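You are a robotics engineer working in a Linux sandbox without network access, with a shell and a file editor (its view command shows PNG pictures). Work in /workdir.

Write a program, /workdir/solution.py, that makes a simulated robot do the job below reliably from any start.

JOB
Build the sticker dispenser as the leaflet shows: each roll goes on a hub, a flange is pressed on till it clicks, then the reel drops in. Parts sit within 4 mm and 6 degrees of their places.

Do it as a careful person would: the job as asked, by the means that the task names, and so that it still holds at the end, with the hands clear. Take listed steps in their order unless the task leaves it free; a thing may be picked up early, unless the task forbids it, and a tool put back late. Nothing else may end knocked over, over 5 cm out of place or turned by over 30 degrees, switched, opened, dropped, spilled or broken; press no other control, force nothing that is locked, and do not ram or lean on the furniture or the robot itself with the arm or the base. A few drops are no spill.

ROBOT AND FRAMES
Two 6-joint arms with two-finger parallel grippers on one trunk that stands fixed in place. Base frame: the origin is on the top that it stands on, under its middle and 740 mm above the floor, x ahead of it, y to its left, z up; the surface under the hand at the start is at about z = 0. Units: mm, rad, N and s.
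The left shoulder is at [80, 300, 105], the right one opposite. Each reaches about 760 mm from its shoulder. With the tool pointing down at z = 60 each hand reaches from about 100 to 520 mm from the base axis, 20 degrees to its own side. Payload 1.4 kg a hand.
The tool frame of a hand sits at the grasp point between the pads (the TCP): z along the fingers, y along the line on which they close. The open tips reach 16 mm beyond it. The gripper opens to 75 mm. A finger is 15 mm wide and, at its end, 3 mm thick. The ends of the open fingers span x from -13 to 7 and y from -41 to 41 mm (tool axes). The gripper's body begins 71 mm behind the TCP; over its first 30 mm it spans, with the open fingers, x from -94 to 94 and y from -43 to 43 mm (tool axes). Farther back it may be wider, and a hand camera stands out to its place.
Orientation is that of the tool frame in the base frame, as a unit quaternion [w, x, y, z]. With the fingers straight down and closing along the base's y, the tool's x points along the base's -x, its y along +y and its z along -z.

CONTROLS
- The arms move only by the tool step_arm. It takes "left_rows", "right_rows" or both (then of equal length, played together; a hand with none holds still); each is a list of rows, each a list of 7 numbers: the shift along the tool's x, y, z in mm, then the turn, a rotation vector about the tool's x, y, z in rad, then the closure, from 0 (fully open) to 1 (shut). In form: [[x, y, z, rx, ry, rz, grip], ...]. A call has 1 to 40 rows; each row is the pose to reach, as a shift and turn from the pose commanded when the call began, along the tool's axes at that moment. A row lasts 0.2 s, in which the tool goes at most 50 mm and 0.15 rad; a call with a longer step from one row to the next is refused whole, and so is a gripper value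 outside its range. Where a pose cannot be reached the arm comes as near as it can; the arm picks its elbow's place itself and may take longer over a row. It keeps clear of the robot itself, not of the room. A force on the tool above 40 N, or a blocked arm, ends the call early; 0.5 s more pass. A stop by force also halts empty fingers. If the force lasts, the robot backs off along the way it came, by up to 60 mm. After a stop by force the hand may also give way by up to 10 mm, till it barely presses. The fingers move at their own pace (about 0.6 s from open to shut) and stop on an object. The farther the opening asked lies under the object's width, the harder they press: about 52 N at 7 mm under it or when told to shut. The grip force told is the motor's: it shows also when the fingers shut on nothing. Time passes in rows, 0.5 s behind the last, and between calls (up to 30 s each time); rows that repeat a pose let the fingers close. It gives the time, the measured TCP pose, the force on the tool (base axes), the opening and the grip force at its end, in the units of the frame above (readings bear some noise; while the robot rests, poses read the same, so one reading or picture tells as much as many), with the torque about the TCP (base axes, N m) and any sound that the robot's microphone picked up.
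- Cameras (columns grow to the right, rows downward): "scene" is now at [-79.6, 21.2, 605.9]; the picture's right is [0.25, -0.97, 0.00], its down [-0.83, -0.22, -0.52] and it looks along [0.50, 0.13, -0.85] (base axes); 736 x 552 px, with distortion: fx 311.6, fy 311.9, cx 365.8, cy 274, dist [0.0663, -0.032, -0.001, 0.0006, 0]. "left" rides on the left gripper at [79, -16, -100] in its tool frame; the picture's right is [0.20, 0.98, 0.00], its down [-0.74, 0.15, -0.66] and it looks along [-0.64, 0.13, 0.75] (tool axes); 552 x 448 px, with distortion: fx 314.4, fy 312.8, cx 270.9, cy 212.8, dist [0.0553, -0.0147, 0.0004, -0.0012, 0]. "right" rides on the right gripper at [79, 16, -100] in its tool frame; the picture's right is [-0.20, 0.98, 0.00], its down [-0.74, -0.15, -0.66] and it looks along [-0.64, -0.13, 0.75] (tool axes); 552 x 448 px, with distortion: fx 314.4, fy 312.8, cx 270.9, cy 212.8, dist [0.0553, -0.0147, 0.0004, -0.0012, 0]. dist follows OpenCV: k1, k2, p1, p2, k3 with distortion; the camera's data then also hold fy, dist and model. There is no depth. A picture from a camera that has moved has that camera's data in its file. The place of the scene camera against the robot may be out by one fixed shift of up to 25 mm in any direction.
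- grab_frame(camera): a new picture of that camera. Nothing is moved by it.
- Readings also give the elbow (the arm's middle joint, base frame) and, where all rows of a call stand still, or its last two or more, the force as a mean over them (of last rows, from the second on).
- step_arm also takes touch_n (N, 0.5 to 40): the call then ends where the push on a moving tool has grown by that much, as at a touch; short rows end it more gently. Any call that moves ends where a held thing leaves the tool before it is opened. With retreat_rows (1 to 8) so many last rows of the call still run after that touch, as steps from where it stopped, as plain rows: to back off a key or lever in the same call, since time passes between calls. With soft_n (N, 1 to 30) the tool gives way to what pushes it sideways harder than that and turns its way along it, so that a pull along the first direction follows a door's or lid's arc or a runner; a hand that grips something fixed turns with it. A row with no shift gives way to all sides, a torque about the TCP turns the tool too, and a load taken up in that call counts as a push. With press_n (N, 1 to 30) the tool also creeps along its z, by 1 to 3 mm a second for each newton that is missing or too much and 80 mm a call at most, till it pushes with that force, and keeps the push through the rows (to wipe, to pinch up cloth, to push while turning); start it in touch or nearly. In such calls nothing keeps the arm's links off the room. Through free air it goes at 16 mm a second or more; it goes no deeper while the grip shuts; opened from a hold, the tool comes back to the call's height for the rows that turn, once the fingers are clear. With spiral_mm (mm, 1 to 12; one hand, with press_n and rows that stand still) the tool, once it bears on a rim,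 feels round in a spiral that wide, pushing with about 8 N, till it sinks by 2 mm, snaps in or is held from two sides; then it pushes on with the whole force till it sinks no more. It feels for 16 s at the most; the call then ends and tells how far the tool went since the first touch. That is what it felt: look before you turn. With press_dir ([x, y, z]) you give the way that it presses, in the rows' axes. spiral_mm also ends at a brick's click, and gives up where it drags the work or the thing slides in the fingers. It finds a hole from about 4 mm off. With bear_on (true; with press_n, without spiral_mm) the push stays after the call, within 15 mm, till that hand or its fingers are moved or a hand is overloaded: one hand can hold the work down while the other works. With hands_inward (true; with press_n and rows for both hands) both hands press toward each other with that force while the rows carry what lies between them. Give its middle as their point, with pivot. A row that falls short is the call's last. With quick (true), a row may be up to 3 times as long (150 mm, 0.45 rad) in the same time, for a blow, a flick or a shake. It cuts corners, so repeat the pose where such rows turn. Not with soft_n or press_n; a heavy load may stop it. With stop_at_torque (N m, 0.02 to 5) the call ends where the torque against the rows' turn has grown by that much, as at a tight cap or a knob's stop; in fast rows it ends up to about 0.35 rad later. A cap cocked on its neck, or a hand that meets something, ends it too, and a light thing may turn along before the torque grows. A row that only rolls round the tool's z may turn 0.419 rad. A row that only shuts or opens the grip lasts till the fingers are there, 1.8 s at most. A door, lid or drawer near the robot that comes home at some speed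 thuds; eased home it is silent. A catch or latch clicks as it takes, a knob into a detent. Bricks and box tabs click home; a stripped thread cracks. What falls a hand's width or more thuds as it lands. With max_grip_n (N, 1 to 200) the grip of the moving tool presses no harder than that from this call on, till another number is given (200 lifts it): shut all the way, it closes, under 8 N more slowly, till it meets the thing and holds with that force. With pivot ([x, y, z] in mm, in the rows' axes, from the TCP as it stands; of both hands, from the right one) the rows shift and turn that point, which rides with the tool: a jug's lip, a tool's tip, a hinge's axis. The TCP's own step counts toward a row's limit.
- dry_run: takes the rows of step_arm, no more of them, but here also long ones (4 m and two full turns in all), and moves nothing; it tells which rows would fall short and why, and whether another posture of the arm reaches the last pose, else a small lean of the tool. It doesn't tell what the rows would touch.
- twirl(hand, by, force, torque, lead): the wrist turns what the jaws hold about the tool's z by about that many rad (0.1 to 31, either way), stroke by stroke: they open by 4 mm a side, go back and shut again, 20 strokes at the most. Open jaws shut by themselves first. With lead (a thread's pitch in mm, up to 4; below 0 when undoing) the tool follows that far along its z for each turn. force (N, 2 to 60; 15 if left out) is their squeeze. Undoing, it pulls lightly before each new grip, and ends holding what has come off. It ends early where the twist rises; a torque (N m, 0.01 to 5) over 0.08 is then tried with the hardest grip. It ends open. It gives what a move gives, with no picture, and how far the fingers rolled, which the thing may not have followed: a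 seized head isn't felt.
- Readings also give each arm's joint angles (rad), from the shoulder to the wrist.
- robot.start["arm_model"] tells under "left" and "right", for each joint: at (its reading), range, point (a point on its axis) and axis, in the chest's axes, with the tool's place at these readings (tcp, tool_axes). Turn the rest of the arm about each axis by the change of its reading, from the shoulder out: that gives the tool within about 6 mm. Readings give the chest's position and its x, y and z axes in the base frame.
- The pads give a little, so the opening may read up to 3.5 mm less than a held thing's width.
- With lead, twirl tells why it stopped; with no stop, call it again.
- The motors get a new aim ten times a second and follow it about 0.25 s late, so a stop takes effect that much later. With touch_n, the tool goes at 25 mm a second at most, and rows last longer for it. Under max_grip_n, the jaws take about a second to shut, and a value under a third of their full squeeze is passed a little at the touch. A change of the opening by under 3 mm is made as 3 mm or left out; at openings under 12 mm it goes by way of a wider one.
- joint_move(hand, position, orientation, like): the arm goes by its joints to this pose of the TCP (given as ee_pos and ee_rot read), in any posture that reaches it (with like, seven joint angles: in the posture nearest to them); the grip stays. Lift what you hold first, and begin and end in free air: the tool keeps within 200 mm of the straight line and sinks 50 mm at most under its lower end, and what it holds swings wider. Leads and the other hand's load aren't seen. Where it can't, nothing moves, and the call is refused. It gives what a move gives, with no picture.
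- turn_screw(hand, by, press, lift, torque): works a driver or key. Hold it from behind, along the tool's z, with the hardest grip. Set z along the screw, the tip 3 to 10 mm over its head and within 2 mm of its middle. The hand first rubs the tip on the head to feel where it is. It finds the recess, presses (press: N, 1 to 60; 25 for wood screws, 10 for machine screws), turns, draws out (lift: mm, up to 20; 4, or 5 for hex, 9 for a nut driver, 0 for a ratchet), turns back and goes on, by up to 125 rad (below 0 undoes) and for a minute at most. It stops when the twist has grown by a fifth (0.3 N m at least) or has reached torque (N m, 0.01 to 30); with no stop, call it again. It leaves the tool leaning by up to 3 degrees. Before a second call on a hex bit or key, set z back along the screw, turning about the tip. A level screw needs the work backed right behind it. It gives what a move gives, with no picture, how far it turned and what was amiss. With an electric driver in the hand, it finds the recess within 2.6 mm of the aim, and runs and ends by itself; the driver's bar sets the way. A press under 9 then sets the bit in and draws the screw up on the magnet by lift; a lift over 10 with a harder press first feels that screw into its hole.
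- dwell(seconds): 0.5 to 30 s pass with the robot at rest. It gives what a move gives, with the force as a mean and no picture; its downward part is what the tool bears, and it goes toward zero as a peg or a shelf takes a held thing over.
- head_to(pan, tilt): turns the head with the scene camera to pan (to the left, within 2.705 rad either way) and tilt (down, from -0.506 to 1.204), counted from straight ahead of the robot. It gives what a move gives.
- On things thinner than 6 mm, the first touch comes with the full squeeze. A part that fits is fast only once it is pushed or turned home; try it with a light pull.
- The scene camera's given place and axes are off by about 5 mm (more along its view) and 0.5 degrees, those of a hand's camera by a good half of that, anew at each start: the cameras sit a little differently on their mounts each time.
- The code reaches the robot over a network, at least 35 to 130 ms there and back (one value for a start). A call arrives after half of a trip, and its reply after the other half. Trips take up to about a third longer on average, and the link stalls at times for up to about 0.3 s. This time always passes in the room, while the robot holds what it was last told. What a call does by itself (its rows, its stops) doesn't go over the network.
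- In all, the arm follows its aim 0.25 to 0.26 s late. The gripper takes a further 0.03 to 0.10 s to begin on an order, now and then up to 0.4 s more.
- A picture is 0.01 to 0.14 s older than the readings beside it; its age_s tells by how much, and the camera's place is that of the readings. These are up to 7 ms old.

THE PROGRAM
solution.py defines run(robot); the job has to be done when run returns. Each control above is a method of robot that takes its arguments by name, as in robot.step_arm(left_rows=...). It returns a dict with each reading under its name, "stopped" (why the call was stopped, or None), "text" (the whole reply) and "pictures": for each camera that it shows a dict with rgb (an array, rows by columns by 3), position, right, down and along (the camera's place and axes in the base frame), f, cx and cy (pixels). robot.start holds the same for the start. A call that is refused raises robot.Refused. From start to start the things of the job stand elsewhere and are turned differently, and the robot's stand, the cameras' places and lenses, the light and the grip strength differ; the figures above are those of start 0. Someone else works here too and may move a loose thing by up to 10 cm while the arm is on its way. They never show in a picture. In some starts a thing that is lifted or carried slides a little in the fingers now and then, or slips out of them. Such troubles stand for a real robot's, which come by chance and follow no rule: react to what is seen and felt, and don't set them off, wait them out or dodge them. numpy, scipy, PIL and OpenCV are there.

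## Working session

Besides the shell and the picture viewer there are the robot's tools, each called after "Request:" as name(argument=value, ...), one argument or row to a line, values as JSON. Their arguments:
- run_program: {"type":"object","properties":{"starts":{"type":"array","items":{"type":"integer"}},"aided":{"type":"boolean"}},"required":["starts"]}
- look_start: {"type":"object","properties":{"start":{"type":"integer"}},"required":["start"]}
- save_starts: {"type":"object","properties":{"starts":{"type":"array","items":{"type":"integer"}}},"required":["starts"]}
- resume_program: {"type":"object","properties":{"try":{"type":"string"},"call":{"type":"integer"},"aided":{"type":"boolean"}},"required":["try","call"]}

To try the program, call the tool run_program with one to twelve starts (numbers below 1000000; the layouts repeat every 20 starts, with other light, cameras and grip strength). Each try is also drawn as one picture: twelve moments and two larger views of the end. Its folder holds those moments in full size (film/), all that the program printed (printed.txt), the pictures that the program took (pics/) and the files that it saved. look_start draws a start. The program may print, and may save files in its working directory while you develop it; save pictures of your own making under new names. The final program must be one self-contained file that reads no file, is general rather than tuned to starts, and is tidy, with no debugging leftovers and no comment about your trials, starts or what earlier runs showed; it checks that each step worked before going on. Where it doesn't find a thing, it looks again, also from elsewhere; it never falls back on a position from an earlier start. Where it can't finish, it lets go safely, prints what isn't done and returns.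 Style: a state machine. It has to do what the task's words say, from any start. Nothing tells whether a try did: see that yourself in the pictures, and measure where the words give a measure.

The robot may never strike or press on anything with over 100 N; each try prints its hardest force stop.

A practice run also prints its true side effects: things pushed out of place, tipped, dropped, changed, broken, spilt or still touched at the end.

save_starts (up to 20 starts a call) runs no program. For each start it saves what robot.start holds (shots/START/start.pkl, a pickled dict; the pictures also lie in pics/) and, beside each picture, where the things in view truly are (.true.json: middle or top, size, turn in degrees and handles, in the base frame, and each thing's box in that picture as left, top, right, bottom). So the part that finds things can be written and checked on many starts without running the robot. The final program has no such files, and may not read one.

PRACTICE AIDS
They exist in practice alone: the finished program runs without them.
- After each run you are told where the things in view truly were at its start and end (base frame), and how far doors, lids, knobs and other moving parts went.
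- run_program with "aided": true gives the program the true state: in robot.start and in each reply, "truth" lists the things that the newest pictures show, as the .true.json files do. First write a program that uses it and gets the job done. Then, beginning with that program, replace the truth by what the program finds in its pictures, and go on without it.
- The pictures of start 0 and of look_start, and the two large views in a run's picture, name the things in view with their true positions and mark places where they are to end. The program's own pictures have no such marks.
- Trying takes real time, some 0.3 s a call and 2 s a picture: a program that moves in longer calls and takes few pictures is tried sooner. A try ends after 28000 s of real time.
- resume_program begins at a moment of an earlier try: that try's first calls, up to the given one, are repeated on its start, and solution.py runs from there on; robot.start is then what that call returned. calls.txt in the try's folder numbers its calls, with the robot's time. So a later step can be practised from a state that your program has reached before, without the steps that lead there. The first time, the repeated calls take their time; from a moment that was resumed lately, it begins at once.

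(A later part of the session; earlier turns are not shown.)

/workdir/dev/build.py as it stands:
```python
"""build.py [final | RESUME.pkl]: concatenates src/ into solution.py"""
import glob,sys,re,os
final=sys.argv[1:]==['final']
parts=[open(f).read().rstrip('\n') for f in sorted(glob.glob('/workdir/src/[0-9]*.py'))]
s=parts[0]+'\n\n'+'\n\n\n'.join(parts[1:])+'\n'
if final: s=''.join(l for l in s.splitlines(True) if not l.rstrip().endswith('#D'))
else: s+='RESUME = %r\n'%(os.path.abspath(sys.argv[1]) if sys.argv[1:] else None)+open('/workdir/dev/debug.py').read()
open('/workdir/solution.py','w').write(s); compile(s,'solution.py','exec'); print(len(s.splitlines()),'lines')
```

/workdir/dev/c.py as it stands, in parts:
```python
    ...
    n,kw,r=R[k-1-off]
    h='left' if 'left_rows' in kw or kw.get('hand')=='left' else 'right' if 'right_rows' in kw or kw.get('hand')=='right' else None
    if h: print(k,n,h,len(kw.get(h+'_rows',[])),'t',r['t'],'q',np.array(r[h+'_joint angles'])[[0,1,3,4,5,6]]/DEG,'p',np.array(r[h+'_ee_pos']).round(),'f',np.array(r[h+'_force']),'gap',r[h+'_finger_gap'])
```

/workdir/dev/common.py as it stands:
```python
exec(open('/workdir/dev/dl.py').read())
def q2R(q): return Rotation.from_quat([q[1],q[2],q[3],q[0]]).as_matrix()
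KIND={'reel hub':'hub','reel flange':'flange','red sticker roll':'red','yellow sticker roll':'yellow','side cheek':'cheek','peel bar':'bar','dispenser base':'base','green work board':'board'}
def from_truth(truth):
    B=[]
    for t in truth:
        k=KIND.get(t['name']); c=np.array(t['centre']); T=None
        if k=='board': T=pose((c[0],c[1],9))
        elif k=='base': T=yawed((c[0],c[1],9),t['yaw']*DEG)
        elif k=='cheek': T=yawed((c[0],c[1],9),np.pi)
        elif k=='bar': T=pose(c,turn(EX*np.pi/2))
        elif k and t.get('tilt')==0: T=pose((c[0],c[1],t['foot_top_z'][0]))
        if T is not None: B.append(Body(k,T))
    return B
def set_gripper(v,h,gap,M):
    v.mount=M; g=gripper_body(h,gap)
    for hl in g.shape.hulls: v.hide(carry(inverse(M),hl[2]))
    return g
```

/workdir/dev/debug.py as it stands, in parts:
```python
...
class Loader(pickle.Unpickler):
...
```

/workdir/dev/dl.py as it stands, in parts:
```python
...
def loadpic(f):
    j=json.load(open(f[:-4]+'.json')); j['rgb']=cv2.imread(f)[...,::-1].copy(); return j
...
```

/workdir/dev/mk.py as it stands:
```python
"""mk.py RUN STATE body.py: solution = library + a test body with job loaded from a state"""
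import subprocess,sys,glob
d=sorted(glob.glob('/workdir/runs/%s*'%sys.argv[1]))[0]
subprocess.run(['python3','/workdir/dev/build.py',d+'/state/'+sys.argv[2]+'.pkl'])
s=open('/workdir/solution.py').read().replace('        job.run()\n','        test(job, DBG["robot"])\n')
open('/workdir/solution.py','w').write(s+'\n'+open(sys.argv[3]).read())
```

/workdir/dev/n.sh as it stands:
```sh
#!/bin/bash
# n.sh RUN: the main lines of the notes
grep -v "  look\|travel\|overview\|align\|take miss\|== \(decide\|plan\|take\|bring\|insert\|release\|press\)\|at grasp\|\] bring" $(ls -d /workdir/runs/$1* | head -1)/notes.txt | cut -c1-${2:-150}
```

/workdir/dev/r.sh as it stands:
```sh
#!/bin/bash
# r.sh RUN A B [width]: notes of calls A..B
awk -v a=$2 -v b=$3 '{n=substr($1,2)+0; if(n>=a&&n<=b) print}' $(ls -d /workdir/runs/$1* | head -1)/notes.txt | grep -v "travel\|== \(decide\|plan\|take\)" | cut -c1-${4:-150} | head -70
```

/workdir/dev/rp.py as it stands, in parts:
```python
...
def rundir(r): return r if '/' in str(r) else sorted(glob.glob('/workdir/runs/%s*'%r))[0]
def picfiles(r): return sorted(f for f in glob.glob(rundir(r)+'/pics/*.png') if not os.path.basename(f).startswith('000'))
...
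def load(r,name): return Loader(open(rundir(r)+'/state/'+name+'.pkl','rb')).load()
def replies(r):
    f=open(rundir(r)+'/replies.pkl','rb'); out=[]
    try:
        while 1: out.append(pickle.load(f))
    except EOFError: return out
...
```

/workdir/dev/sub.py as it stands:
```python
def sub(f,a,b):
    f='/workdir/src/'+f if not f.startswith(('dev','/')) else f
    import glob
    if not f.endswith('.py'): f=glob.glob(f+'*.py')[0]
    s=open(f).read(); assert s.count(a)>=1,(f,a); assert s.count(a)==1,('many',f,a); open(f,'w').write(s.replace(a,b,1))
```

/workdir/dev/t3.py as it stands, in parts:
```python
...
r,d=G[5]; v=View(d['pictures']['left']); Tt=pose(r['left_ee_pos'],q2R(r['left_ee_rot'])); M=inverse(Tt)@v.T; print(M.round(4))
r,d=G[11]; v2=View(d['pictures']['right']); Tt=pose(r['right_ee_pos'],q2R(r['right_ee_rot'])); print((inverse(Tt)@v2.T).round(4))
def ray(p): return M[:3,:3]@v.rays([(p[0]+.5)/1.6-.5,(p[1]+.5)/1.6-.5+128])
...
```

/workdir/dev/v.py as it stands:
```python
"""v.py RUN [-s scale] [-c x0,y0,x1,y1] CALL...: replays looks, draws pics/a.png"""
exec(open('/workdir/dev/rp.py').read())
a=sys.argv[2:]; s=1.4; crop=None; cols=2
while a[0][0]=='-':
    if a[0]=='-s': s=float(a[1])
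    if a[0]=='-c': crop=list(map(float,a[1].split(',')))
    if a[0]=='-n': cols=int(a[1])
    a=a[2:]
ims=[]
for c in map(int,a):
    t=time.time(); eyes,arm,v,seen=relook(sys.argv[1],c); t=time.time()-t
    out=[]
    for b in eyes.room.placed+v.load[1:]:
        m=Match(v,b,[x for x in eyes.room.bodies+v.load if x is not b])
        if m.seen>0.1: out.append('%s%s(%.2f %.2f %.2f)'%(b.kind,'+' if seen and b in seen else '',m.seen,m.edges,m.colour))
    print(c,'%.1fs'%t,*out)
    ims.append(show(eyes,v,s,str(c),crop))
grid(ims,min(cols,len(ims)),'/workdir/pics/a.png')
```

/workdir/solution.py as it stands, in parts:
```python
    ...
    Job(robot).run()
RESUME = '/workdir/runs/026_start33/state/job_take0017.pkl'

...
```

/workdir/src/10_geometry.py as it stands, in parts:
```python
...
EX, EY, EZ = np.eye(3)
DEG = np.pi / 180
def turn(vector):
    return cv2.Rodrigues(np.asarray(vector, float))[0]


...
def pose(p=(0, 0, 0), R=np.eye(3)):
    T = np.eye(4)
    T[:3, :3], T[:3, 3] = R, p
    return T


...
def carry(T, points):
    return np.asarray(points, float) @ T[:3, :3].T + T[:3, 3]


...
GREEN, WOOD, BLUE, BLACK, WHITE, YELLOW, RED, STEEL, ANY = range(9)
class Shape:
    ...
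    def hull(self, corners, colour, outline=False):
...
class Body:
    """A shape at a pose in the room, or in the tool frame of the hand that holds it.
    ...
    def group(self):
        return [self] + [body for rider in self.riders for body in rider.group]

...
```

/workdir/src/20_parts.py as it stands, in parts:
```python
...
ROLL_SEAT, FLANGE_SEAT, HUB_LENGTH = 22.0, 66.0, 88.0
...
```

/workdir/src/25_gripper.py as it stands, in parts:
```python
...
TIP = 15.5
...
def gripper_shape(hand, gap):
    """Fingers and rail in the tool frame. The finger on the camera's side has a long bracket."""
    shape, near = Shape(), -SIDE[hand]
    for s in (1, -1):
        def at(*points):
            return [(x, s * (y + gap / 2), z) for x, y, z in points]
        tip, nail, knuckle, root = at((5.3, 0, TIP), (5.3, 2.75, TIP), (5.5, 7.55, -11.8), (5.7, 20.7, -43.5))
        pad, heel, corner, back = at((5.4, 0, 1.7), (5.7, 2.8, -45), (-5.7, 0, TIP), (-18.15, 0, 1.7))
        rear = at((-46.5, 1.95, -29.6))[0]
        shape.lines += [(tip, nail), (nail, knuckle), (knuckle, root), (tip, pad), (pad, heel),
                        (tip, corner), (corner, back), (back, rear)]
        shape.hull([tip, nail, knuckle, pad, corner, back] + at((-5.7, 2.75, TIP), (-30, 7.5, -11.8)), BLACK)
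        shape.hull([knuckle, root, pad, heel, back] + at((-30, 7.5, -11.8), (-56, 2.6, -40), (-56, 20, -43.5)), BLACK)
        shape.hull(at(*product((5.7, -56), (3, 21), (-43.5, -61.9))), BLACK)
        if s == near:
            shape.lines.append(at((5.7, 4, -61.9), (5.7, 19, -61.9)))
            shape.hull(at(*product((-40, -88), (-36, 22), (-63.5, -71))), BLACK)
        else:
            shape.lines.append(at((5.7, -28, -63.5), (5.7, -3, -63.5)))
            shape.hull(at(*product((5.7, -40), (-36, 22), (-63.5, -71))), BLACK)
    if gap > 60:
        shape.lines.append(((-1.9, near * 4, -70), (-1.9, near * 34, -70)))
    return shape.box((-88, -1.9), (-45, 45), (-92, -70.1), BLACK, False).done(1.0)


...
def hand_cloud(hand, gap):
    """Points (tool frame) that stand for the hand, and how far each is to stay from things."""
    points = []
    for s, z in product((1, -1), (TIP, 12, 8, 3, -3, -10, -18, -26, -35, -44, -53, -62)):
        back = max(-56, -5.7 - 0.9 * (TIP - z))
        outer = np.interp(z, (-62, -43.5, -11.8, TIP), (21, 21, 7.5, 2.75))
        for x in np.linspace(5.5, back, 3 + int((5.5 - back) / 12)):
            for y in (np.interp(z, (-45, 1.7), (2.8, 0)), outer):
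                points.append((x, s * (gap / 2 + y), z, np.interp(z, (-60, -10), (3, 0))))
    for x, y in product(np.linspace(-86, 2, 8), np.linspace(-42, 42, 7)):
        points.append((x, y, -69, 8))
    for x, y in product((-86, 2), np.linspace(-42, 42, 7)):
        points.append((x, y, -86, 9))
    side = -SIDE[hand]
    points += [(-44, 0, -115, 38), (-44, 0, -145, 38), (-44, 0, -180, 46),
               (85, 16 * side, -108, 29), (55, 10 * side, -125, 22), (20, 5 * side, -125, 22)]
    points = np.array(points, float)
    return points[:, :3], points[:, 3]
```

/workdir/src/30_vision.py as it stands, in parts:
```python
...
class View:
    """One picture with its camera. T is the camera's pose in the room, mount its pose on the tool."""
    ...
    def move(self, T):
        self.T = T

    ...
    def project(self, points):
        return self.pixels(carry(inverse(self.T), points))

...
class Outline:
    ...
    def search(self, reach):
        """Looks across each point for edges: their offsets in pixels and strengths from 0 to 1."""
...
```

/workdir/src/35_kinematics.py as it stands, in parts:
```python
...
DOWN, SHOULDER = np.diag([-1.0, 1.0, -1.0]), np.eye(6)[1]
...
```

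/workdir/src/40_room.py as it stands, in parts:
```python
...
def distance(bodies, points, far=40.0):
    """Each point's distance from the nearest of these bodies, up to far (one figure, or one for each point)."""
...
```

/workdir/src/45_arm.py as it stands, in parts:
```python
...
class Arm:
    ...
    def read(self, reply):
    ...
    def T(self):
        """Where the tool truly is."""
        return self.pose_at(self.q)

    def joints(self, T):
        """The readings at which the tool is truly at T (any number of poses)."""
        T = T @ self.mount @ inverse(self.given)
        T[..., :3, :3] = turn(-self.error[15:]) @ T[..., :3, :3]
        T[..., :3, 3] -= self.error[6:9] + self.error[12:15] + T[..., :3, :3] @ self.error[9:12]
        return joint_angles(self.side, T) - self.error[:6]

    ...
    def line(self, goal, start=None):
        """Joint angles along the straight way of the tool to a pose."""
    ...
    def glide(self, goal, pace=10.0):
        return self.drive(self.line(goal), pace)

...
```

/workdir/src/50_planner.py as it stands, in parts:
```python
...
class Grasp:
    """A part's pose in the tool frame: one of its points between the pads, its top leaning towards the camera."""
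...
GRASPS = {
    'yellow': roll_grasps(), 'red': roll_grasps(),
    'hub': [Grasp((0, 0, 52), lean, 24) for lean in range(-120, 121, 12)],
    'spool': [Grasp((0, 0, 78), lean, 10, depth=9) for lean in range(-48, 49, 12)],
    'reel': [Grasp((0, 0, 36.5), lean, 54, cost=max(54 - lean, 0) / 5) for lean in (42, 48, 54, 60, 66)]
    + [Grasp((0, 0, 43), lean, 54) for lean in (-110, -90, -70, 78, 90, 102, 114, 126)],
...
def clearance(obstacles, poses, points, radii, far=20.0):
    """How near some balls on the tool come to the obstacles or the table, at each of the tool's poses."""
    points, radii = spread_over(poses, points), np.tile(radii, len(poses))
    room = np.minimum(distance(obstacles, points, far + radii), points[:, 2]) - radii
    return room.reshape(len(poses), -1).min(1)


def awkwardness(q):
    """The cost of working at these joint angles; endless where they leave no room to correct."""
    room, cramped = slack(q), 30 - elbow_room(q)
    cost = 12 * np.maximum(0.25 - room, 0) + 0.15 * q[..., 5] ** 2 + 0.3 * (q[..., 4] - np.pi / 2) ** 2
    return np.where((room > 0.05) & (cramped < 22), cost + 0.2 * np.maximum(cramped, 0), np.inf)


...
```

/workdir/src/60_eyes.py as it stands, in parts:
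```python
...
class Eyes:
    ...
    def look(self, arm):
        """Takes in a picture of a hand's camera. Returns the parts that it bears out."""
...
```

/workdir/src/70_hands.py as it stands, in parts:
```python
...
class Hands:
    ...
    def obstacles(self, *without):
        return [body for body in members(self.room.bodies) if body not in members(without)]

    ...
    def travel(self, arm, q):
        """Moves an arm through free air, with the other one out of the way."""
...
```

```bash
cd /workdir && python3 dev/build.py && ls runs/028_start33/pics && cat > /tmp/a.py <<'EOF'
exec(open('/workdir/dev/rp.py').read())
ims=[]
for k,f in enumerate(picfiles('028')[-2:]):
    LT,CT,n=Loader(open(rundir('028')+'/g%d.pkl'%k,'rb')).load()
    v=View(loadpic(f)); v.T=CT
    im=cv2.imread(f); im=(255*(im/255.)**0.55).astype(np.uint8); s=2.4; im=cv2.resize(im,None,fx=s,fy=s,interpolation=cv2.INTER_CUBIC)
    g=gripper_shape('left',75)
    for a,b in g.lines:
        p=v.project(carry(LT,np.array([a,b],float)))*s
        cv2.line(im,tuple(p[0].astype(int)),tuple(p[1].astype(int)),(0,255,0),1)
    for _,_,c in g.hulls:
        for p in v.project(carry(LT,c))*s: cv2.circle(im,tuple(p.astype(int)),2,(0,0,255),-1)
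    c=(v.project(carry(LT,(-44,0,-45)))*s).astype(int)
    x0,y0=max(c[0]-330,0),max(c[1]-330,0); crop=np.zeros((660,660,3),np.uint8); t=im[y0:y0+660,x0:x0+660]; crop[:t.shape[0],:t.shape[1]]=t; ims.append(crop)
cv2.imwrite('/workdir/pics/a.png',np.hstack(ims))
EOF
python3 /tmp/a.py
```

```text
2566 lines
024_scene.json
024_scene.png
030_right.json
030_right.png
038_right.json
038_right.png
```

View /workdir/pics/a.png

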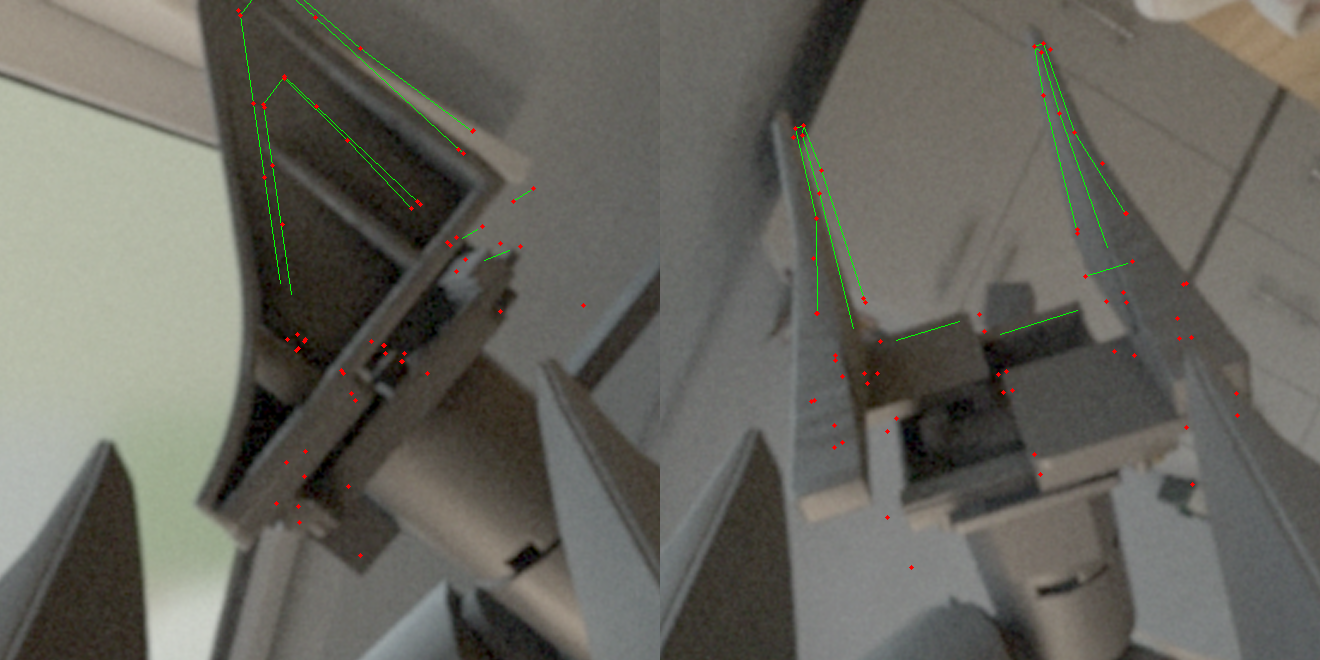

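```bash
cd /workdir && ls runs/026_start31/state | grep -i "finish\|check"; cat > /tmp/body.py <<'EOF'
def test(job,robot):
    L,R=job.arms
    L.closure=0.0
    for lean in (20,45,54,62,70):
        def at(z): return pose((425,300,z),turn(EZ*-0.15)@turn(-EY*lean*DEG)@DOWN)
        top=9+max(20,94*np.sin(lean*DEG)-42*np.cos(lean*DEG))+8
        job.hands.travel(L,L.joints(at(top+25)))
        job.eyes.look(L)
        L.glide(at(top),6)
        job.eyes.look(L)
        zs=[]
        for k in range(1,10):
            L.glide(at(top-3*k),3)
            zs.append((top-3*k-9,L.T[2,3]-9,L.force[2]))
            if L.T[2,3]-(top-3*k)>5: break
        job.eyes.look(L)
        print(lean,'true lean %.1f'%(np.arcsin(L.T[2,0])/DEG),'roll %.1f'%(np.arcsin(L.T[2,1])/DEG),'h %.1f'%(L.T[2,3]-9),np.array(zs)[-5:].round(1).tolist())
        L.glide(at(top+25),6)
EOF
python3 dev/mk.py 026_start31 $(ls runs/026_start31/state | grep job_finish | head -1 | sed 's/.pkl//') /tmp/body.py
```

```text
job_check0287.pkl
job_check0290.pkl
job_finish0290.pkl
2566 lines
```

Request:
resume_program(
  try="026_start31",
  call=290,
  aided=true,
)

```text
start 31: the program ran to its end; ended at 516 s after 73 calls; force stops 0; side effects: none; picture: runs/029_start31/film.png
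truly, at the start (base frame, mm): dispenser base middle [375.0, 30.0, 52.0], turned -90.0 degrees; side cheek middle [440.0, 230.0, 49.0], turned 180.0 degrees; reel hub middle [349.0, 245.0, 53.0], turned 107.0 degrees; yellow sticker roll middle [400.0, -322.0, 27.0], turned -172.0 degrees; side cheek middle [440.0, -170.0, 49.0], turned 180.0 degrees; reel hub middle [335.0, -155.0, 55.0], turned 90.0 degrees; red sticker roll middle [419.0, 383.0, 27.0], turned -116.0 degrees; peel bar middle [254.0, 30.0, 23.0], turned -90.0 degrees; reel flange middle [209.0, 374.0, 13.0], turned -145.0 degrees; reel flange middle [240.0, -175.0, 15.0], turned 66.0 degrees; yellow t-shirt middle [329.0, -528.0, 32.0], its own corners (two of the hem, then the upper outer ends) [[325.0, -449.0, 1.0], [333.0, -521.0, 1.0], [231.0, -577.0, 1.0], [406.0, -473.0, 1.0]], the middle of its top edge [307.0, -612.0, 5.0], 20% lying open; green work board middle [355.0, 30.0, 12.0], turned -90.0 degrees; sticker dispenser leaflet middle [623.0, 50.0, 133.0], turned -92.0 degrees; duster middle [282.0, 595.0, 20.0], its own corners [[341.0, 618.0, 1.0], [401.0, 563.0, 24.0], [206.0, 548.0, 1.0], [282.0, 695.0, 1.0]], 23% lying open
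truly, at the end (base frame, mm): dispenser base middle [375.0, 30.0, 52.0], turned -90.0 degrees; side cheek middle [375.0, 117.0, 55.0], turned -90.0 degrees; reel hub middle [392.0, -18.0, 74.0], turned 0.0 degrees; yellow sticker roll middle [393.0, 78.0, 73.0], turned 0.0 degrees; side cheek middle [375.0, -57.0, 55.0], turned -90.0 degrees; reel hub middle [393.0, 78.0, 74.0], turned -180.0 degrees; red sticker roll middle [392.0, -17.0, 73.0], turned 0.0 degrees; peel bar middle [345.0, 29.0, 49.0], turned -90.0 degrees; reel flange middle [392.0, -46.0, 74.0], turned 0.0 degrees; reel flange middle [392.0, 106.0, 74.0], turned -180.0 degrees; yellow t-shirt middle [329.0, -528.0, 32.0], its own corners (two of the hem, then the upper outer ends) [[325.0, -449.0, 1.0], [333.0, -521.0, 1.0], [231.0, -577.0, 1.0], [406.0, -473.0, 1.0]], the middle of its top edge [307.0, -612.0, 5.0], 20% lying open; green work board middle [355.0, 30.0, 12.0], turned -90.0 degrees; sticker dispenser leaflet middle [623.0, 50.0, 133.0], turned -92.0 degrees; duster middle [282.0, 595.0, 20.0], its own corners [[341.0, 618.0, 1.0], [401.0, 563.0, 24.0], [206.0, 548.0, 1.0], [282.0, 695.0, 1.0]], 23% lying open
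20 true lean -20.3 roll -0.1 h 17.7 [[22.0, 21.8, 0.5], [19.0, 17.8, -1.9], [16.0, 17.2, 2.4], [13.0, 16.8, 6.5], [10.0, 17.0, 6.6]]
45 true lean -45.0 roll -0.0 h 18.4 [[29.8, 29.7, 2.6], [26.8, 25.2, 1.5], [23.8, 23.0, 0.1], [20.8, 20.4, 3.6], [17.8, 18.5, 0.8]]
54 true lean -53.6 roll -0.2 h 31.3 [[44.4, 43.0, 1.3], [41.4, 41.1, 0.6], [38.4, 38.8, 1.4], [35.4, 35.2, 1.4], [32.4, 31.4, 0.8]]
62 true lean -61.9 roll -0.4 h 43.3 [[56.3, 56.9, 1.4], [53.3, 51.9, 1.8], [50.3, 48.8, 1.7], [47.3, 46.0, 2.4], [44.3, 43.2, 0.9]]
70 true lean -69.6 roll -0.2 h 57.5 [[67.0, 66.6, 1.2], [64.0, 62.4, 1.0], [61.0, 58.8, 1.5], [58.0, 56.8, 4.7], [55.0, 56.8, 8.5]]
calls 363 t 516.3 real 76/533
```

```bash
cd /workdir && cat > /tmp/body.py <<'EOF'
def test(job,robot):
    L,R=job.arms
    L.closure=0.0
    for lean in (40,48,54,62,70):
        def at(z,h):
            Rm=turn(EZ*h)@turn(EY*lean*DEG)@DOWN
            toe=Rm@(-94,0,-50)
            return pose(np.r_[(np.array([300,305])-toe[:2]),z],Rm)
        top=9+max(20,94*np.sin(lean*DEG)-46*np.cos(lean*DEG))+5
        hs=np.arange(-180,180,10)*DEG
        obs=job.hands.obstacles(job.room.board)
        cost=[awkwardness(L.joints(at(top,h)))+awkwardness(L.joints(at(top+25,h)))+99*(clearance(obs,at(top-10,h)[None],*hand_cloud('left',75))[0]<10) for h in hs]
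        h=hs[np.argmin(cost)]
        if min(cost)>50: print('no',lean); continue
        job.hands.travel(L,L.joints(at(top+25,h)))
        job.eyes.look(L)
        L.glide(at(top,h),6)
        job.eyes.look(L)
        zs=[]
        for k in range(1,10):
            L.glide(at(top-3*k,h),3)
            zs.append((top-3*k-9,L.T[2,3]-9,L.force[2]))
            if L.T[2,3]-(top-3*k)>5: break
        job.eyes.look(L)
        print(lean,round(h/DEG),'true lean %.1f'%(np.arcsin(L.T[2,0])/DEG),'roll %.1f'%(np.arcsin(L.T[2,1])/DEG),'h %.1f'%(L.T[2,3]-9),np.array(zs)[-5:].round(1).tolist())
        L.glide(at(top+25,h),6)
EOF
python3 dev/mk.py 026_start31 job_finish0290 /tmp/body.py
```

```text
2566 lines
```

Request:
resume_program(
  try="026_start31",
  call=290,
  aided=true,
)

```text
start 31: the program ran to its end; ended at 502 s after 58 calls; force stops 0; side effects: none; picture: runs/030_start31/film.png
truly, at the start (base frame, mm): dispenser base middle [375.0, 30.0, 52.0], turned -90.0 degrees; side cheek middle [440.0, 230.0, 49.0], turned 180.0 degrees; reel hub middle [349.0, 245.0, 53.0], turned 107.0 degrees; yellow sticker roll middle [400.0, -322.0, 27.0], turned -172.0 degrees; side cheek middle [440.0, -170.0, 49.0], turned 180.0 degrees; reel hub middle [335.0, -155.0, 55.0], turned 90.0 degrees; red sticker roll middle [419.0, 383.0, 27.0], turned -116.0 degrees; peel bar middle [254.0, 30.0, 23.0], turned -90.0 degrees; reel flange middle [209.0, 374.0, 13.0], turned -145.0 degrees; reel flange middle [240.0, -175.0, 15.0], turned 66.0 degrees; yellow t-shirt middle [329.0, -528.0, 32.0], its own corners (two of the hem, then the upper outer ends) [[325.0, -449.0, 1.0], [333.0, -521.0, 1.0], [231.0, -577.0, 1.0], [406.0, -473.0, 1.0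]], the middle of its top edge [307.0, -612.0, 5.0], 20% lying open; green work board middle [355.0, 30.0, 12.0], turned -90.0 degrees; sticker dispenser leaflet middle [623.0, 50.0, 133.0], turned -92.0 degrees; duster middle [282.0, 595.0, 20.0], its own corners [[341.0, 618.0, 1.0], [401.0, 563.0, 24.0], [206.0, 548.0, 1.0], [282.0, 695.0, 1.0]], 23% lying open
truly, at the end (base frame, mm): dispenser base middle [375.0, 30.0, 52.0], turned -90.0 degrees; side cheek middle [375.0, 117.0, 55.0], turned -90.0 degrees; reel hub middle [392.0, -18.0, 74.0], turned 0.0 degrees; yellow sticker roll middle [393.0, 78.0, 73.0], turned 0.0 degrees; side cheek middle [375.0, -57.0, 55.0], turned -90.0 degrees; reel hub middle [393.0, 78.0, 74.0], turned -180.0 degrees; red sticker roll middle [392.0, -17.0, 73.0], turned 0.0 degrees; peel bar middle [345.0, 29.0, 49.0], turned -90.0 degrees; reel flange middle [392.0, -46.0, 74.0], turned 0.0 degrees; reel flange middle [392.0, 106.0, 74.0], turned -180.0 degrees; green work board middle [355.0, 30.0, 12.0], turned -90.0 degrees; yellow t-shirt middle [329.0, -528.0, 32.0], its own corners (two of the hem, then the upper outer ends) [[325.0, -449.0, 1.0], [333.0, -521.0, 1.0], [231.0, -577.0, 1.0], [406.0, -473.0, 1.0]], the middle of its top edge [307.0, -612.0, 5.0], 20% lying open; sticker dispenser leaflet middle [623.0, 50.0, 133.0], turned -92.0 degrees; duster middle [282.0, 595.0, 20.0], its own corners [[341.0, 618.0, 1.0], [401.0, 563.0, 24.0], [206.0, 548.0, 1.0], [282.0, 695.0, 1.0]], 23% lying open
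40 50 true lean 40.1 roll 0.0 h 20.2 [[24.2, 24.2, 2.3], [21.2, 21.0, -0.2], [18.2, 20.4, 3.1], [15.2, 19.8, 5.7], [12.2, 19.3, 8.7]]
48 70 true lean 47.8 roll -0.1 h 34.4 [[38.1, 37.4, -0.2], [35.1, 35.2, 0.7], [32.1, 34.3, 3.8], [29.1, 33.7, 9.0], [26.1, 33.4, 8.3]]
54 80 true lean 54.0 roll 0.0 h 44.9 [[51.0, 50.7, 0.6], [48.0, 48.1, 1.0], [45.0, 45.3, 0.3], [42.0, 44.6, 3.6], [39.0, 44.4, 6.8]]
62 90 true lean 62.1 roll 0.0 h 58.3 [[63.4, 63.4, 0.2], [60.4, 60.4, 0.2], [57.4, 58.5, 0.9], [54.4, 57.9, 3.4], [51.4, 57.5, 8.0]]
70 100 true lean 70.4 roll 0.1 h 70.8 [[74.6, 73.9, -1.1], [71.6, 72.2, 0.7], [68.6, 70.2, 3.7], [65.6, 69.4, 4.9], [62.6, 69.8, 8.5]]
calls 348 t 502.2 real 75/81
```

```bash
cd /workdir && cat > /tmp/e.py <<'EOF'
exec(open('/workdir/dev/sub.py').read())
sub('25','''        shape.hull(at(*product((5.7, -56), (3, 21), (-43.5, -61.9))), BLACK)
''','''        shape.hull(at(*product((5.7, -66), (3, 21), [-43.5]), *product((5.7, -94), (3, 21), (-53, -61.9))), BLACK)
''')
sub('25','''    for s, z in product((1, -1), (TIP, 12, 8, 3, -3, -10, -18, -26, -35, -44, -53, -62)):
        back = max(-56, -5.7 - 0.9 * (TIP - z))
''','''    for s, z in product((1, -1), (TIP, 12, 8, 4, 0, -4, -8, -13, -19, -26, -35, -44, -54, -62)):
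        back = np.interp(z, (-54, -44, -29.6, TIP), (-91.5, -70, -46.5, -5.7))
''')
EOF
python3 /tmp/e.py; cat > dev/g3.py <<'EOF'
exec(open('/workdir/dev/rp.py').read())
def dense(gap):
    P=[]
    for z in np.arange(TIP,-62,-0.7):
        back=np.interp(z,(-53,-44,-29.6,TIP),(-94,-72,-46.5,-5.7)); outer=np.interp(z,(-62,-43.5,-11.8,TIP),(21,21,7.5,2.75))
        for x in np.linspace(5.5,back,int((5.5-back)/1.5)+2):
            for y in (np.interp(z,(-45,1.7),(2.8,0)),outer): P+=[(x,gap/2+y,z),(x,-gap/2-y,z)]
    return np.array(P)
def part(name):
    b=Body('hub' if name in('spool','reel') else name,np.eye(4))
    if name in('spool','reel'): b.riders=[Body('yellow',pose(ROLL_SEAT*EZ))]+[Body('flange',pose(FLANGE_SEAT*EZ))]*(name=='reel')
    return b
def gap_of(name,g):
    b=part(name); b.move(g.T)
    others=[m for m in b.group]
    o=min(distance(others,dense(min(g.width+sp,75))-EZ*k,10).min() for sp in (11,) for k in (0,5,12))
    return o,distance(others,dense(g.width+1),10).min()
if __name__=='__main__':
  for name,gs in GRASPS.items():
    if name!='red': print(name,[(g.lean,*[round(float(v),1) for v in gap_of(name,g)]) for g in gs if min(np.array(gap_of(name,g))-(3,-0.3))<0])
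  for z in (52,55,57):
    for depth in (7,10): print(z,depth,[(l,*[round(float(v),1) for v in gap_of('hub',Grasp((0,0,z),l,24,depth=depth))]) for l in (60,72,84,96,108,120)])
EOF
python3 dev/g3.py
```

```text
yellow []
hub [(84, 1.1, -0.5), (96, -1.5, -1.5), (108, -1.5, -1.5), (120, -1.5, -1.5)]
spool []
reel [(-70, 3.6, -1.1), (102, 3.8, -1.0), (114, 3.7, -1.2), (126, 3.7, -1.0)]
flange [(-18, 0.2, 0.2), (-12, 0.2, 0.2), (-6, 0.2, 0.2), (0, 0.2, 0.2), (8, 0.2, 0.2)]
bar []
cheek [(-50, 1.2, 0.3), (-50, 1.2, 0.3), (-42, 1.2, 0.3), (-42, 1.2, 0.3), (42, 1.2, 0.3), (42, 1.2, 0.3), (50, 1.2, 0.3), (50, 1.2, 0.3)]
52 7 [(60, 5.7, 0.7), (72, 5.7, 0.7), (84, 1.1, -0.5), (96, -1.5, -1.5), (108, -1.5, -1.5), (120, -1.5, -1.5)]
52 10 [(60, 5.7, 0.7), (72, 5.7, 0.7), (84, 2.8, 0.7), (96, -1.2, -1.5), (108, -1.5, -1.5), (120, -1.5, -1.4)]
55 7 [(60, 5.7, 0.7), (72, 5.7, 0.7), (84, 3.3, 0.7), (96, -1.3, -1.3), (108, -1.5, -1.5), (120, -1.5, -1.5)]
55 10 [(60, 5.7, 0.7), (72, 5.7, 0.7), (84, 5.1, 0.7), (96, -1.4, -1.5), (108, -1.5, -1.5), (120, -1.5, -1.5)]
57 7 [(60, 5.7, 0.7), (72, 5.7, 0.7), (84, 4.8, 0.7), (96, -1.4, -1.4), (108, -1.5, -1.5), (120, -1.5, -1.5)]
57 10 [(60, 5.7, 0.7), (72, 5.7, 0.7), (84, 5.7, 0.7), (96, -0.4, -1.3), (108, -1.5, -1.5), (120, -1.5, -1.4)]
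```

```bash
cd /workdir && cat > /tmp/a.py <<'EOF'
exec(open('/workdir/dev/rp.py').read())
R=replies('026_start33')
for c in list(range(302,305))+list(range(312,321))+[325,326]:
    n,kw,r=R[c-1]
    if 'right_finger_gap' in r: print(c,n,round(75*(1-kw['right_rows'][-1][6]),1) if 'right_rows' in kw else '',r['right_finger_gap'],r['right_grip_force'],r['right_ee_pos'])
EOF
python3 /tmp/a.py; dev/n.sh 026_start29 170 | tail -22; dev/n.sh 026_start23 170 | grep -A3 -B2 TROUBLE; dev/n.sh 026_start35 170 | grep -A12 -B3 TROUBLE
```

```text
302 dwell  44.2 0.8 [380.7, -453.0, 39.6]
303 step_arm 53.2 53.4 0.2 [385.4, -457.4, 35.5]
304 step_arm 53.2 53.4 0.2 [380.1, -460.0, 61.1]
312 step_arm 44.0 43.5 50.2 [385.4, -453.7, 42.7]
313 step_arm 44.0 43.2 48.9 [385.4, -453.6, 42.5]
314 step_arm 44.0 43.2 49.1 [385.4, -453.6, 42.6]
315 dwell  42.9 47.8 [385.3, -453.6, 42.7]
316 step_arm 51.9 52.2 1.1 [387.7, -454.4, 35.7]
317 step_arm 51.9 52.2 1.5 [382.1, -456.9, 60.5]
318 step_arm 51.9 52.2 1.2 [117.2, -568.4, 228.9]
320 head_to  52.2 1.4 [117.5, -568.4, 229.7]
326 step_arm 75.0 74.9 0.0 [330.6, -410.9, 139.3]
[230 371s] == verify (408/530)
[230 371s] left flange False False true [184.  -40.   73.5] err [-0.3  0.6 -0.5]
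[231 371s] PLAN the red reel | hub [335.1 -41.2  55. ] right lean 54 cost 7.62 to [393.4 140.2  73.7] base
[241 387s] gap 51.9 54 24.2
[254 410s] entered 0 13.79 of 24 [3.  1.2 1.8] spot [-0.1 -0.4  0. ] off [-0.7 -1.2  0. ]
[255 412s] seated 3.19 [7.4 5.5 3.8]
[258 416s] == verify (484/615)
[260 419s] left hub True True [1.6 1.5] true [47.  18.  66.5] err [ 0.8 -0.3  0.3]
[261 419s] PLAN the bar | bar [254.2 143.4  22.8] right lean 75 cost 9.02 to [345.7 143.3  48.4] base
[268 431s] gap 10.9 11 57.2
[279 445s] entered 0 7.64 of 16 [-2.9 -2.  -0.1] spot [-0.1 -0.4  0. ] off [-0.3 -1.6  0. ]
[280 447s] seated -0.83 [-4.  -4.9  0.3]
[283 451s] == verify (523/665)
[283 451s] left bar True True [0.3 0.2] true [ -0.  -31.   39.5] err [-0.2 -0.8  0.1]
[284 451s] == check (525/667)
[284 451s] == verify (525/667)
[286 457s] left hub True True [1.6 0.6] true [-47.   18.   64.5] err [ 1.2 -0.7  0.5]
[288 460s] left hub True True [1.5 1. ] true [47.  18.  66.5] err [ 0.2 -1.4  1.2]
[288 460s] left bar True True [1.1 0.1] true [ -0.  -31.   39.5] err [-0.3 -0.  -0.4]
[289 460s] == check (534/679)
[289 460s] == finish (534/679)
[290 467s] END real 537/682
[207 334s] PLAN the red reel | hub [332.9  60.4  55. ] right lean 54 cost 8.76 to [405.6 239.9  73.7] base
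[220 358s] gap 53.2 54 22.8
[228 379s] TROUBLE the right hand does not get to its place
[228 379s] == recover (438/553)
[253 407s] entered 0 17.5 of 24 [0.  0.4 0.6] spot [ 0.  -0.4  0. ] off [-0.1 -1.1  0. ]
[254 410s] seated -0.96 [ -8.6 -10.1  -3.7]
[306 492s] PLAN the bar | bar [192.3  76.4  23. ] right lean 90 cost 10.18 to [337.2  16.3  48.4] base
[314 514s] gap 10.9 11 53.3
[315 516s] REPLY step_arm stopped in row 6 (right hand): the held thing left the tool; the commanded pose is now the measured one stopped in row 6 (right hand): the held 
[315 516s] TROUBLE the bar has slipped in the fingers
[315 516s] == recover (582/731)
[321 530s] == search bar? (590/741)
[329 543s] PLAN the bar | bar [193.3  75.4  23.1] right lean 90 cost 10.85 to [337.1  16.2  48.4] base
[336 555s] gap 10.9 11 52.6
[351 575s] entered 0 7.52 of 16 [-4.2 -2.1 -0.5] spot [-0.4 -0.2  0. ] off [-1.  -0.3  0. ]
[352 577s] seated 1.02 [0.4 0.2 1.1]
[355 580s] == verify (636/800)
[355 580s] left bar True True [0.4 0.3] true [  0.4 -30.1  39.5] err [ 0.1 -0.3 -0.1]
[356 580s] == check (637/802)
[356 580s] == verify (637/802)
[358 584s] left hub True True [0.8 0.3] true [-47.1  17.5  64.5] err [-0.2  0.2 -0.6]
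[358 584s] left hub True True [0.3 0.2] true [47.  18.6 64.5] err [-0.1  0.4 -0.1]
```

```bash
cd /workdir && dev/r.sh 026_start29 222 261 150 | grep -v "press \|==" ; cat > /tmp/a.py <<'EOF'
exec(open('/workdir/dev/rp.py').read())
R=replies('026_start29')
for c in (230,240,241,242,243,244,246,248,250,252,253,254,255,256,257,258,260,288):
    n,kw,r=R[c-1]
    g=lambda name:min([t for t in r['truth'] if t['name']==name],key=lambda t:t['centre'][1])
    try: print(c,n[:4],r.get('right_finger_gap'),[(g(k)['centre'],g(k)['yaw'],g(k).get('tilt')) for k in ('reel hub','red sticker roll','reel flange')])
    except Exception as e: print(c,e)
EOF
python3 /tmp/a.py;  python3 dev/v.py 026_start29 -s 1.15 -n 2 243 254 260 288
```

```text
[222 358s]   look 78 r [ 0.  -0.1  0. ] [-0. -0.  0.] fbBh
[222 358s] entered 0 15.73 of 22.0 [2.3 1.2 0.8] spot [-0.3 -0.2  0. ] off [0.1 0.4 0. ]
[223 360s] seated 1.4 [1.9 1.9 2.5]
[226 365s] REPLY step_arm None heard: snap
[230 371s]   look 79 r [-0.6  0.1 -0.5] [-0.   0.1  0. ] bBh
[230 371s] left flange False False true [184.  -40.   73.5] err [-0.3  0.6 -0.5]
[231 371s]   overview 80
[231 371s] PLAN the red reel | hub [335.1 -41.2  55. ] right lean 54 cost 7.62 to [393.4 140.2  73.7] base
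[233 378s]   look 81 r [-0.4  4.3  5.1] [-0.   0.1  0.1] bBh
[233 378s] take miss 36.0 [-0.1 -4.5 -3.9] [ 0.2  0.1 -0.1]
[235 380s]   look 82 r [ 1.3 -1.7  0.4] [-0.2 -0.1 -0.2] bBh
[235 380s] take miss 22 [0.5 1.2 1.3] [ 0.1 -0.2  0.3]
[240 385s] at grasp [-0.7  0.3 -2.4]
[241 387s] gap 51.9 54 24.2
[243 389s]   look 83 r [ 0.2 -0.8  0.8] [ 0.  -0.1 -0.1] hbB hub[-2.1 -0.   2.2]
[246 400s]   look 84 r [-1.4  0.5 -1.3] [-0.2  0.1  0.1] hbB hub[0.6 0.4 1.1]
[246 400s] bring [ 0.5 -0.1  1.3] [-0.4  0.  -0.1]
[248 403s]   look 85 r [-0.1 -0.1 -0.8] [-0.1  0.   0. ] hbB
[252 407s]   look 86 r [ 0.1 -0.1 -0.2] [-0.  0. -0.] hbB
[252 407s] align [0.  0.2 0.9] -> [-0.2  0.4  1.1] [ 0.2 -0.  -0.1]
[254 410s]   look 87 r [ 0.3  0.  -0.1] [-0.1 -0.  -0. ] hbB
[254 410s] entered 0 13.79 of 24 [3.  1.2 1.8] spot [-0.1 -0.4  0. ] off [-0.7 -1.2  0. ]
[255 412s] seated 3.19 [7.4 5.5 3.8]
[258 416s]   look 88 r [-0.   0.2  0. ] [ 0.   0.  -0.1] bB
[260 419s]   look 89 r [-1.1  1.3 -1.9] [0.1 0.3 0.4] bh hub*[-1.5  1.  -0. ]
[260 419s] left hub True True [1.6 1.5] true [47.  18.  66.5] err [ 0.8 -0.3  0.3]
[261 419s]   overview 90
[261 419s] PLAN the bar | bar [254.2 143.4  22.8] right lean 75 cost 9.02 to [345.7 143.3  48.4] base
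230 grab None [([335.0, -54.0, 55.0], -149.0, 0), ([334.0, -54.0, 54.0], -30.0, 0), ([335.0, -54.0, 83.0], 127.0, 0)]
240 step 73.8 [([335.0, -54.0, 55.0], -149.0, 0), ([334.0, -54.0, 54.0], -30.0, 0), ([335.0, -54.0, 83.0], 127.0, 0)]
241 step 51.9 [([336.0, -54.0, 55.0], -147.0, 0), ([336.0, -54.0, 54.0], -30.0, 0), ([336.0, -54.0, 83.0], 129.0, 0)]
242 step 51.9 [([336.0, -54.0, 74.0], -147.0, 0), ([336.0, -54.0, 75.0], -30.0, 0), ([336.0, -54.0, 102.0], 129.0, 0)]
243 grab None [([336.0, -54.0, 74.0], -147.0, 0), ([336.0, -54.0, 75.0], -30.0, 0), ([336.0, -54.0, 102.0], 129.0, 0)]
244 step 51.9 [([382.0, 78.0, 189.0], -3.0, 96), ([382.0, 77.0, 190.0], -175.0, 96), ([382.0, 50.0, 187.0], 7.0, 96)]
246 grab None [([386.0, 82.0, 141.0], 0.0, 92), ([386.0, 81.0, 142.0], -177.0, 92), ([386.0, 54.0, 140.0], 3.0, 92)]
248 grab None [([392.0, 81.0, 99.0], 1.0, 89), ([393.0, 80.0, 100.0], 179.0, 89), ([392.0, 53.0, 99.0], -2.0, 89)]
250 step 51.9 [([394.0, 83.0, 101.0], 1.0, 90), ([394.0, 82.0, 102.0], 180.0, 90), ([394.0, 55.0, 101.0], 0.0, 90)]
252 grab None [([393.0, 82.0, 99.0], 1.0, 90), ([393.0, 82.0, 100.0], 180.0, 90), ([393.0, 54.0, 100.0], 0.0, 90)]
253 step 51.9 [([392.0, 81.0, 87.0], 0.0, 89), ([392.0, 80.0, 88.0], 179.0, 89), ([392.0, 53.0, 88.0], -1.0, 89)]
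254 grab None [([392.0, 81.0, 87.0], 0.0, 89), ([392.0, 80.0, 88.0], 179.0, 89), ([392.0, 53.0, 88.0], -1.0, 89)]
255 step 51.9 [([393.0, 83.0, 77.0], 1.0, 88), ([393.0, 83.0, 77.0], -179.0, 90), ([393.0, 55.0, 78.0], -5.0, 88)]
256 step 62.9 [([393.0, 83.0, 76.0], 1.0, 87), ([393.0, 83.0, 75.0], 177.0, 87), ([393.0, 55.0, 78.0], -7.0, 87)]
257 step 62.9 [([393.0, 83.0, 76.0], 1.0, 87), ([393.0, 83.0, 75.0], 177.0, 87), ([393.0, 55.0, 78.0], -7.0, 87)]
258 grab None [([393.0, 83.0, 76.0], 1.0, 87), ([393.0, 83.0, 75.0], 177.0, 87), ([393.0, 55.0, 78.0], -7.0, 87)]
260 grab None [([393.0, 83.0, 76.0], 1.0, 87), ([393.0, 83.0, 75.0], 177.0, 87), ([393.0, 55.0, 78.0], -7.0, 87)]
288 grab None [([393.0, 83.0, 76.0], 1.0, 87), ([393.0, 83.0, 75.0], 177.0, 87), ([393.0, 55.0, 78.0], -7.0, 87)]
243 0.4s base+(0.25 0.75 0.89) bar+(0.35 0.47 0.77) hub+(1.00 0.69 0.96)
254 0.6s base+(0.34 0.63 0.92) bar+(0.16 0.64 0.75) hub+(0.65 0.63 0.68)
260 1.0s base+(0.40 0.61 0.84) hub+(0.80 0.62 0.70)
288 0.9s base+(0.30 0.65 0.94) hub+(0.35 0.71 0.76) hub+(0.97 0.53 0.76) bar+(0.32 0.33 0.94)
```

View /workdir/pics/a.png

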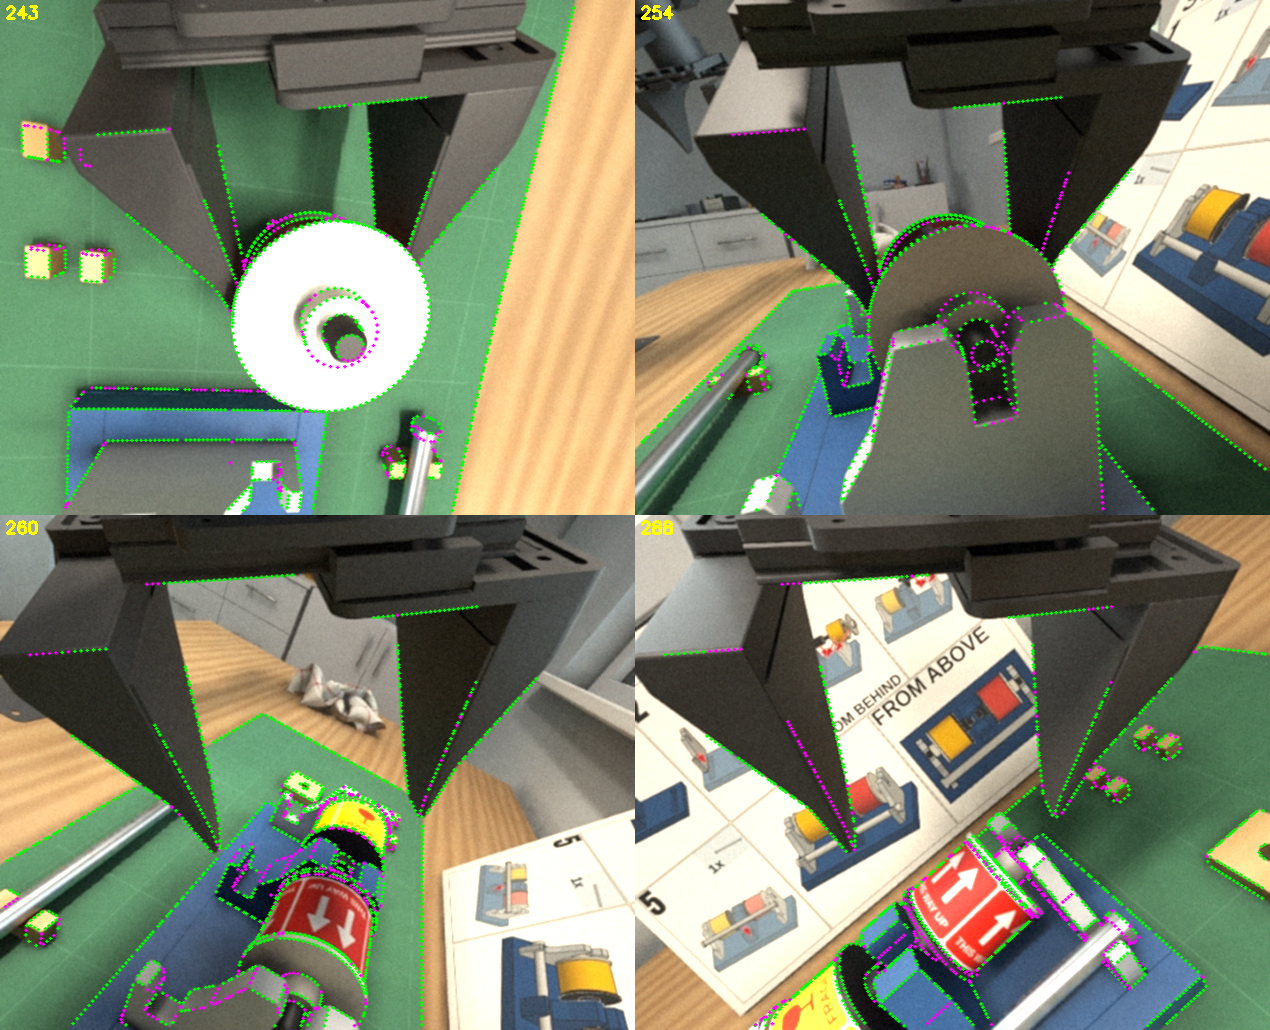

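```bash
cd /workdir && cat > /tmp/a.py <<'EOF'
import re,glob,collections
H=collections.defaultdict(list)
for f in sorted(glob.glob('/workdir/runs/02[0-6]*/notes.txt')+glob.glob('/workdir/runs/017*/notes.txt')):
    step=None
    for l in open(f):
        m=re.search(r'PLAN (.*?) \| (\w+)',l)
        if m: step='reel' if 'reel' in m.group(1) else m.group(2)
        m=re.search(r'seated (\S+)',l)
        if m: H[step].append(round(float(m.group(1)),1))
for k,v in H.items(): v=sorted(v); print(k,len(v),v[:2],v[len(v)//2],v[-9:])
EOF
python3 /tmp/a.py; dev/r.sh 026_start23 221 254 140 | grep -v "=="; python3 dev/v.py 026_start27 -s 1.15 321; cp pics/a.png pics/b.png; python3 dev/v.py 026_start23 -s 1.15 $(grep "look" runs/026_start23/notes.txt | awk '{n=substr($1,2)+0; if(n>=224&&n<=228) print n}' | tail -1); python3 -c "
import cv2,numpy as np
cv2.imwrite('pics/a.png',np.hstack([cv2.imread('pics/b.png')[:515,:635],cv2.imread('pics/a.png')[:515,:635]]))"
```

```text
cheek 48 [-0.6, -0.6] 0.3 [0.7, 0.7, 0.8, 0.8, 0.8, 0.9, 0.9, 1.0, 1.1]
hub 31 [-0.6, -0.5] 0.1 [0.5, 0.5, 0.5, 0.5, 0.6, 0.6, 0.8, 0.9, 4.6]
yellow 24 [-1.4, -1.0] -0.3 [0.1, 0.3, 0.3, 0.4, 0.5, 0.5, 0.6, 0.7, 1.2]
flange 39 [0.2, 0.5] 1.3 [1.7, 1.8, 1.8, 2.0, 2.1, 2.1, 2.4, 2.8, 3.5]
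reel 40 [-3.2, -2.5] -1.0 [-0.1, -0.1, 0.0, 0.4, 1.2, 2.8, 3.2, 13.4, 13.5]
red 19 [-1.4, -1.0] -0.3 [-0.3, -0.3, -0.2, -0.1, 0.1, 0.6, 0.9, 5.3, 38.2]
bar 22 [-1.4, -1.0] 0.5 [0.8, 0.9, 1.0, 2.0, 4.4, 4.8, 5.4, 7.9, 9.1]
[222 360s]   look 78 r [ 0.5 -0.8 -0.9] [-0.2 -0.  -0.3] hbB hub[-0.7  0.   2.4]
[225 374s]   look 79 r [-3.8  2.  -0.7] [-0.4  0.6  0.6] hbB hub[ 2.6 -0.  -0.2]
[225 374s] bring [-1.5  1.8  1.2] [-0.2 -0.1 -0.1]
[227 377s]   look 80 r [-1.6  1.2 -0.2] [-0.   0.3  0.2] hbB
[228 379s] TROUBLE the right hand does not get to its place
[231 384s]   look 81 r [-0.2  0.6 -0.3] [-0.2  0.2  0.2] hbB hub[-1.5  0.1  1.1]
[233 386s]   look 82 r [ 1.4 -1.3 -1.5] [-0.3  0.2 -0. ] hbB hub[ 0.5 -0.4 -0.6]
[233 386s] bring [-0.8  0.9 -0.4] [ 0.9  0.3 -1.5]
[235 389s]   look 83 r [ 0.7 -0.3  0.3] [-0.   0.1 -0. ] hbB
[239 393s]   look 84 r [-0.7  0.1 -0.7] [-0.   0.2  0.1] hbB
[239 393s] align [0.3 1.4 2.1] -> [1.2 1.6 3. ] [-0.  -0.  -0.2]
[243 397s]   look 85 r [-0.   0.1 -0.6] [-0.2  0.2  0. ] hbB
[243 397s] align [ 1.8 -0.1  1.4] -> [1.9 0.  2.5] [-0.4 -0.1  1.1]
[247 401s]   look 86 r [-1.3  1.1 -0.1] [-0.1  0.1  0.2] hbB
[247 401s] align [0.6 0.6 1.1] -> [ 1.9 -0.8  1.2] [-0.2 -0.1 -0.1]
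[251 404s]   look 87 r [-0.3 -0.1  0.7] [-0.1  0.1  0.1] hbB
[251 404s] align [1.1 1.5 5.4] -> [1.5 1.4 4.6] [0.4 0.2 0. ]
[253 407s]   look 88 r [0.1 0.2 0. ] [-0.  0.  0.] hbB
[253 407s] entered 0 17.5 of 24 [0.  0.4 0.6] spot [ 0.  -0.4  0. ] off [-0.1 -1.1  0. ]
[254 410s] seated -0.96 [ -8.6 -10.1  -3.7]
321 0.7s base+(0.46 0.68 0.95) bar+(0.60 0.62 0.85)
227 0.4s base+(0.28 0.67 0.75) bar+(0.17 0.62 0.77) hub+(0.74 0.67 0.93)
```

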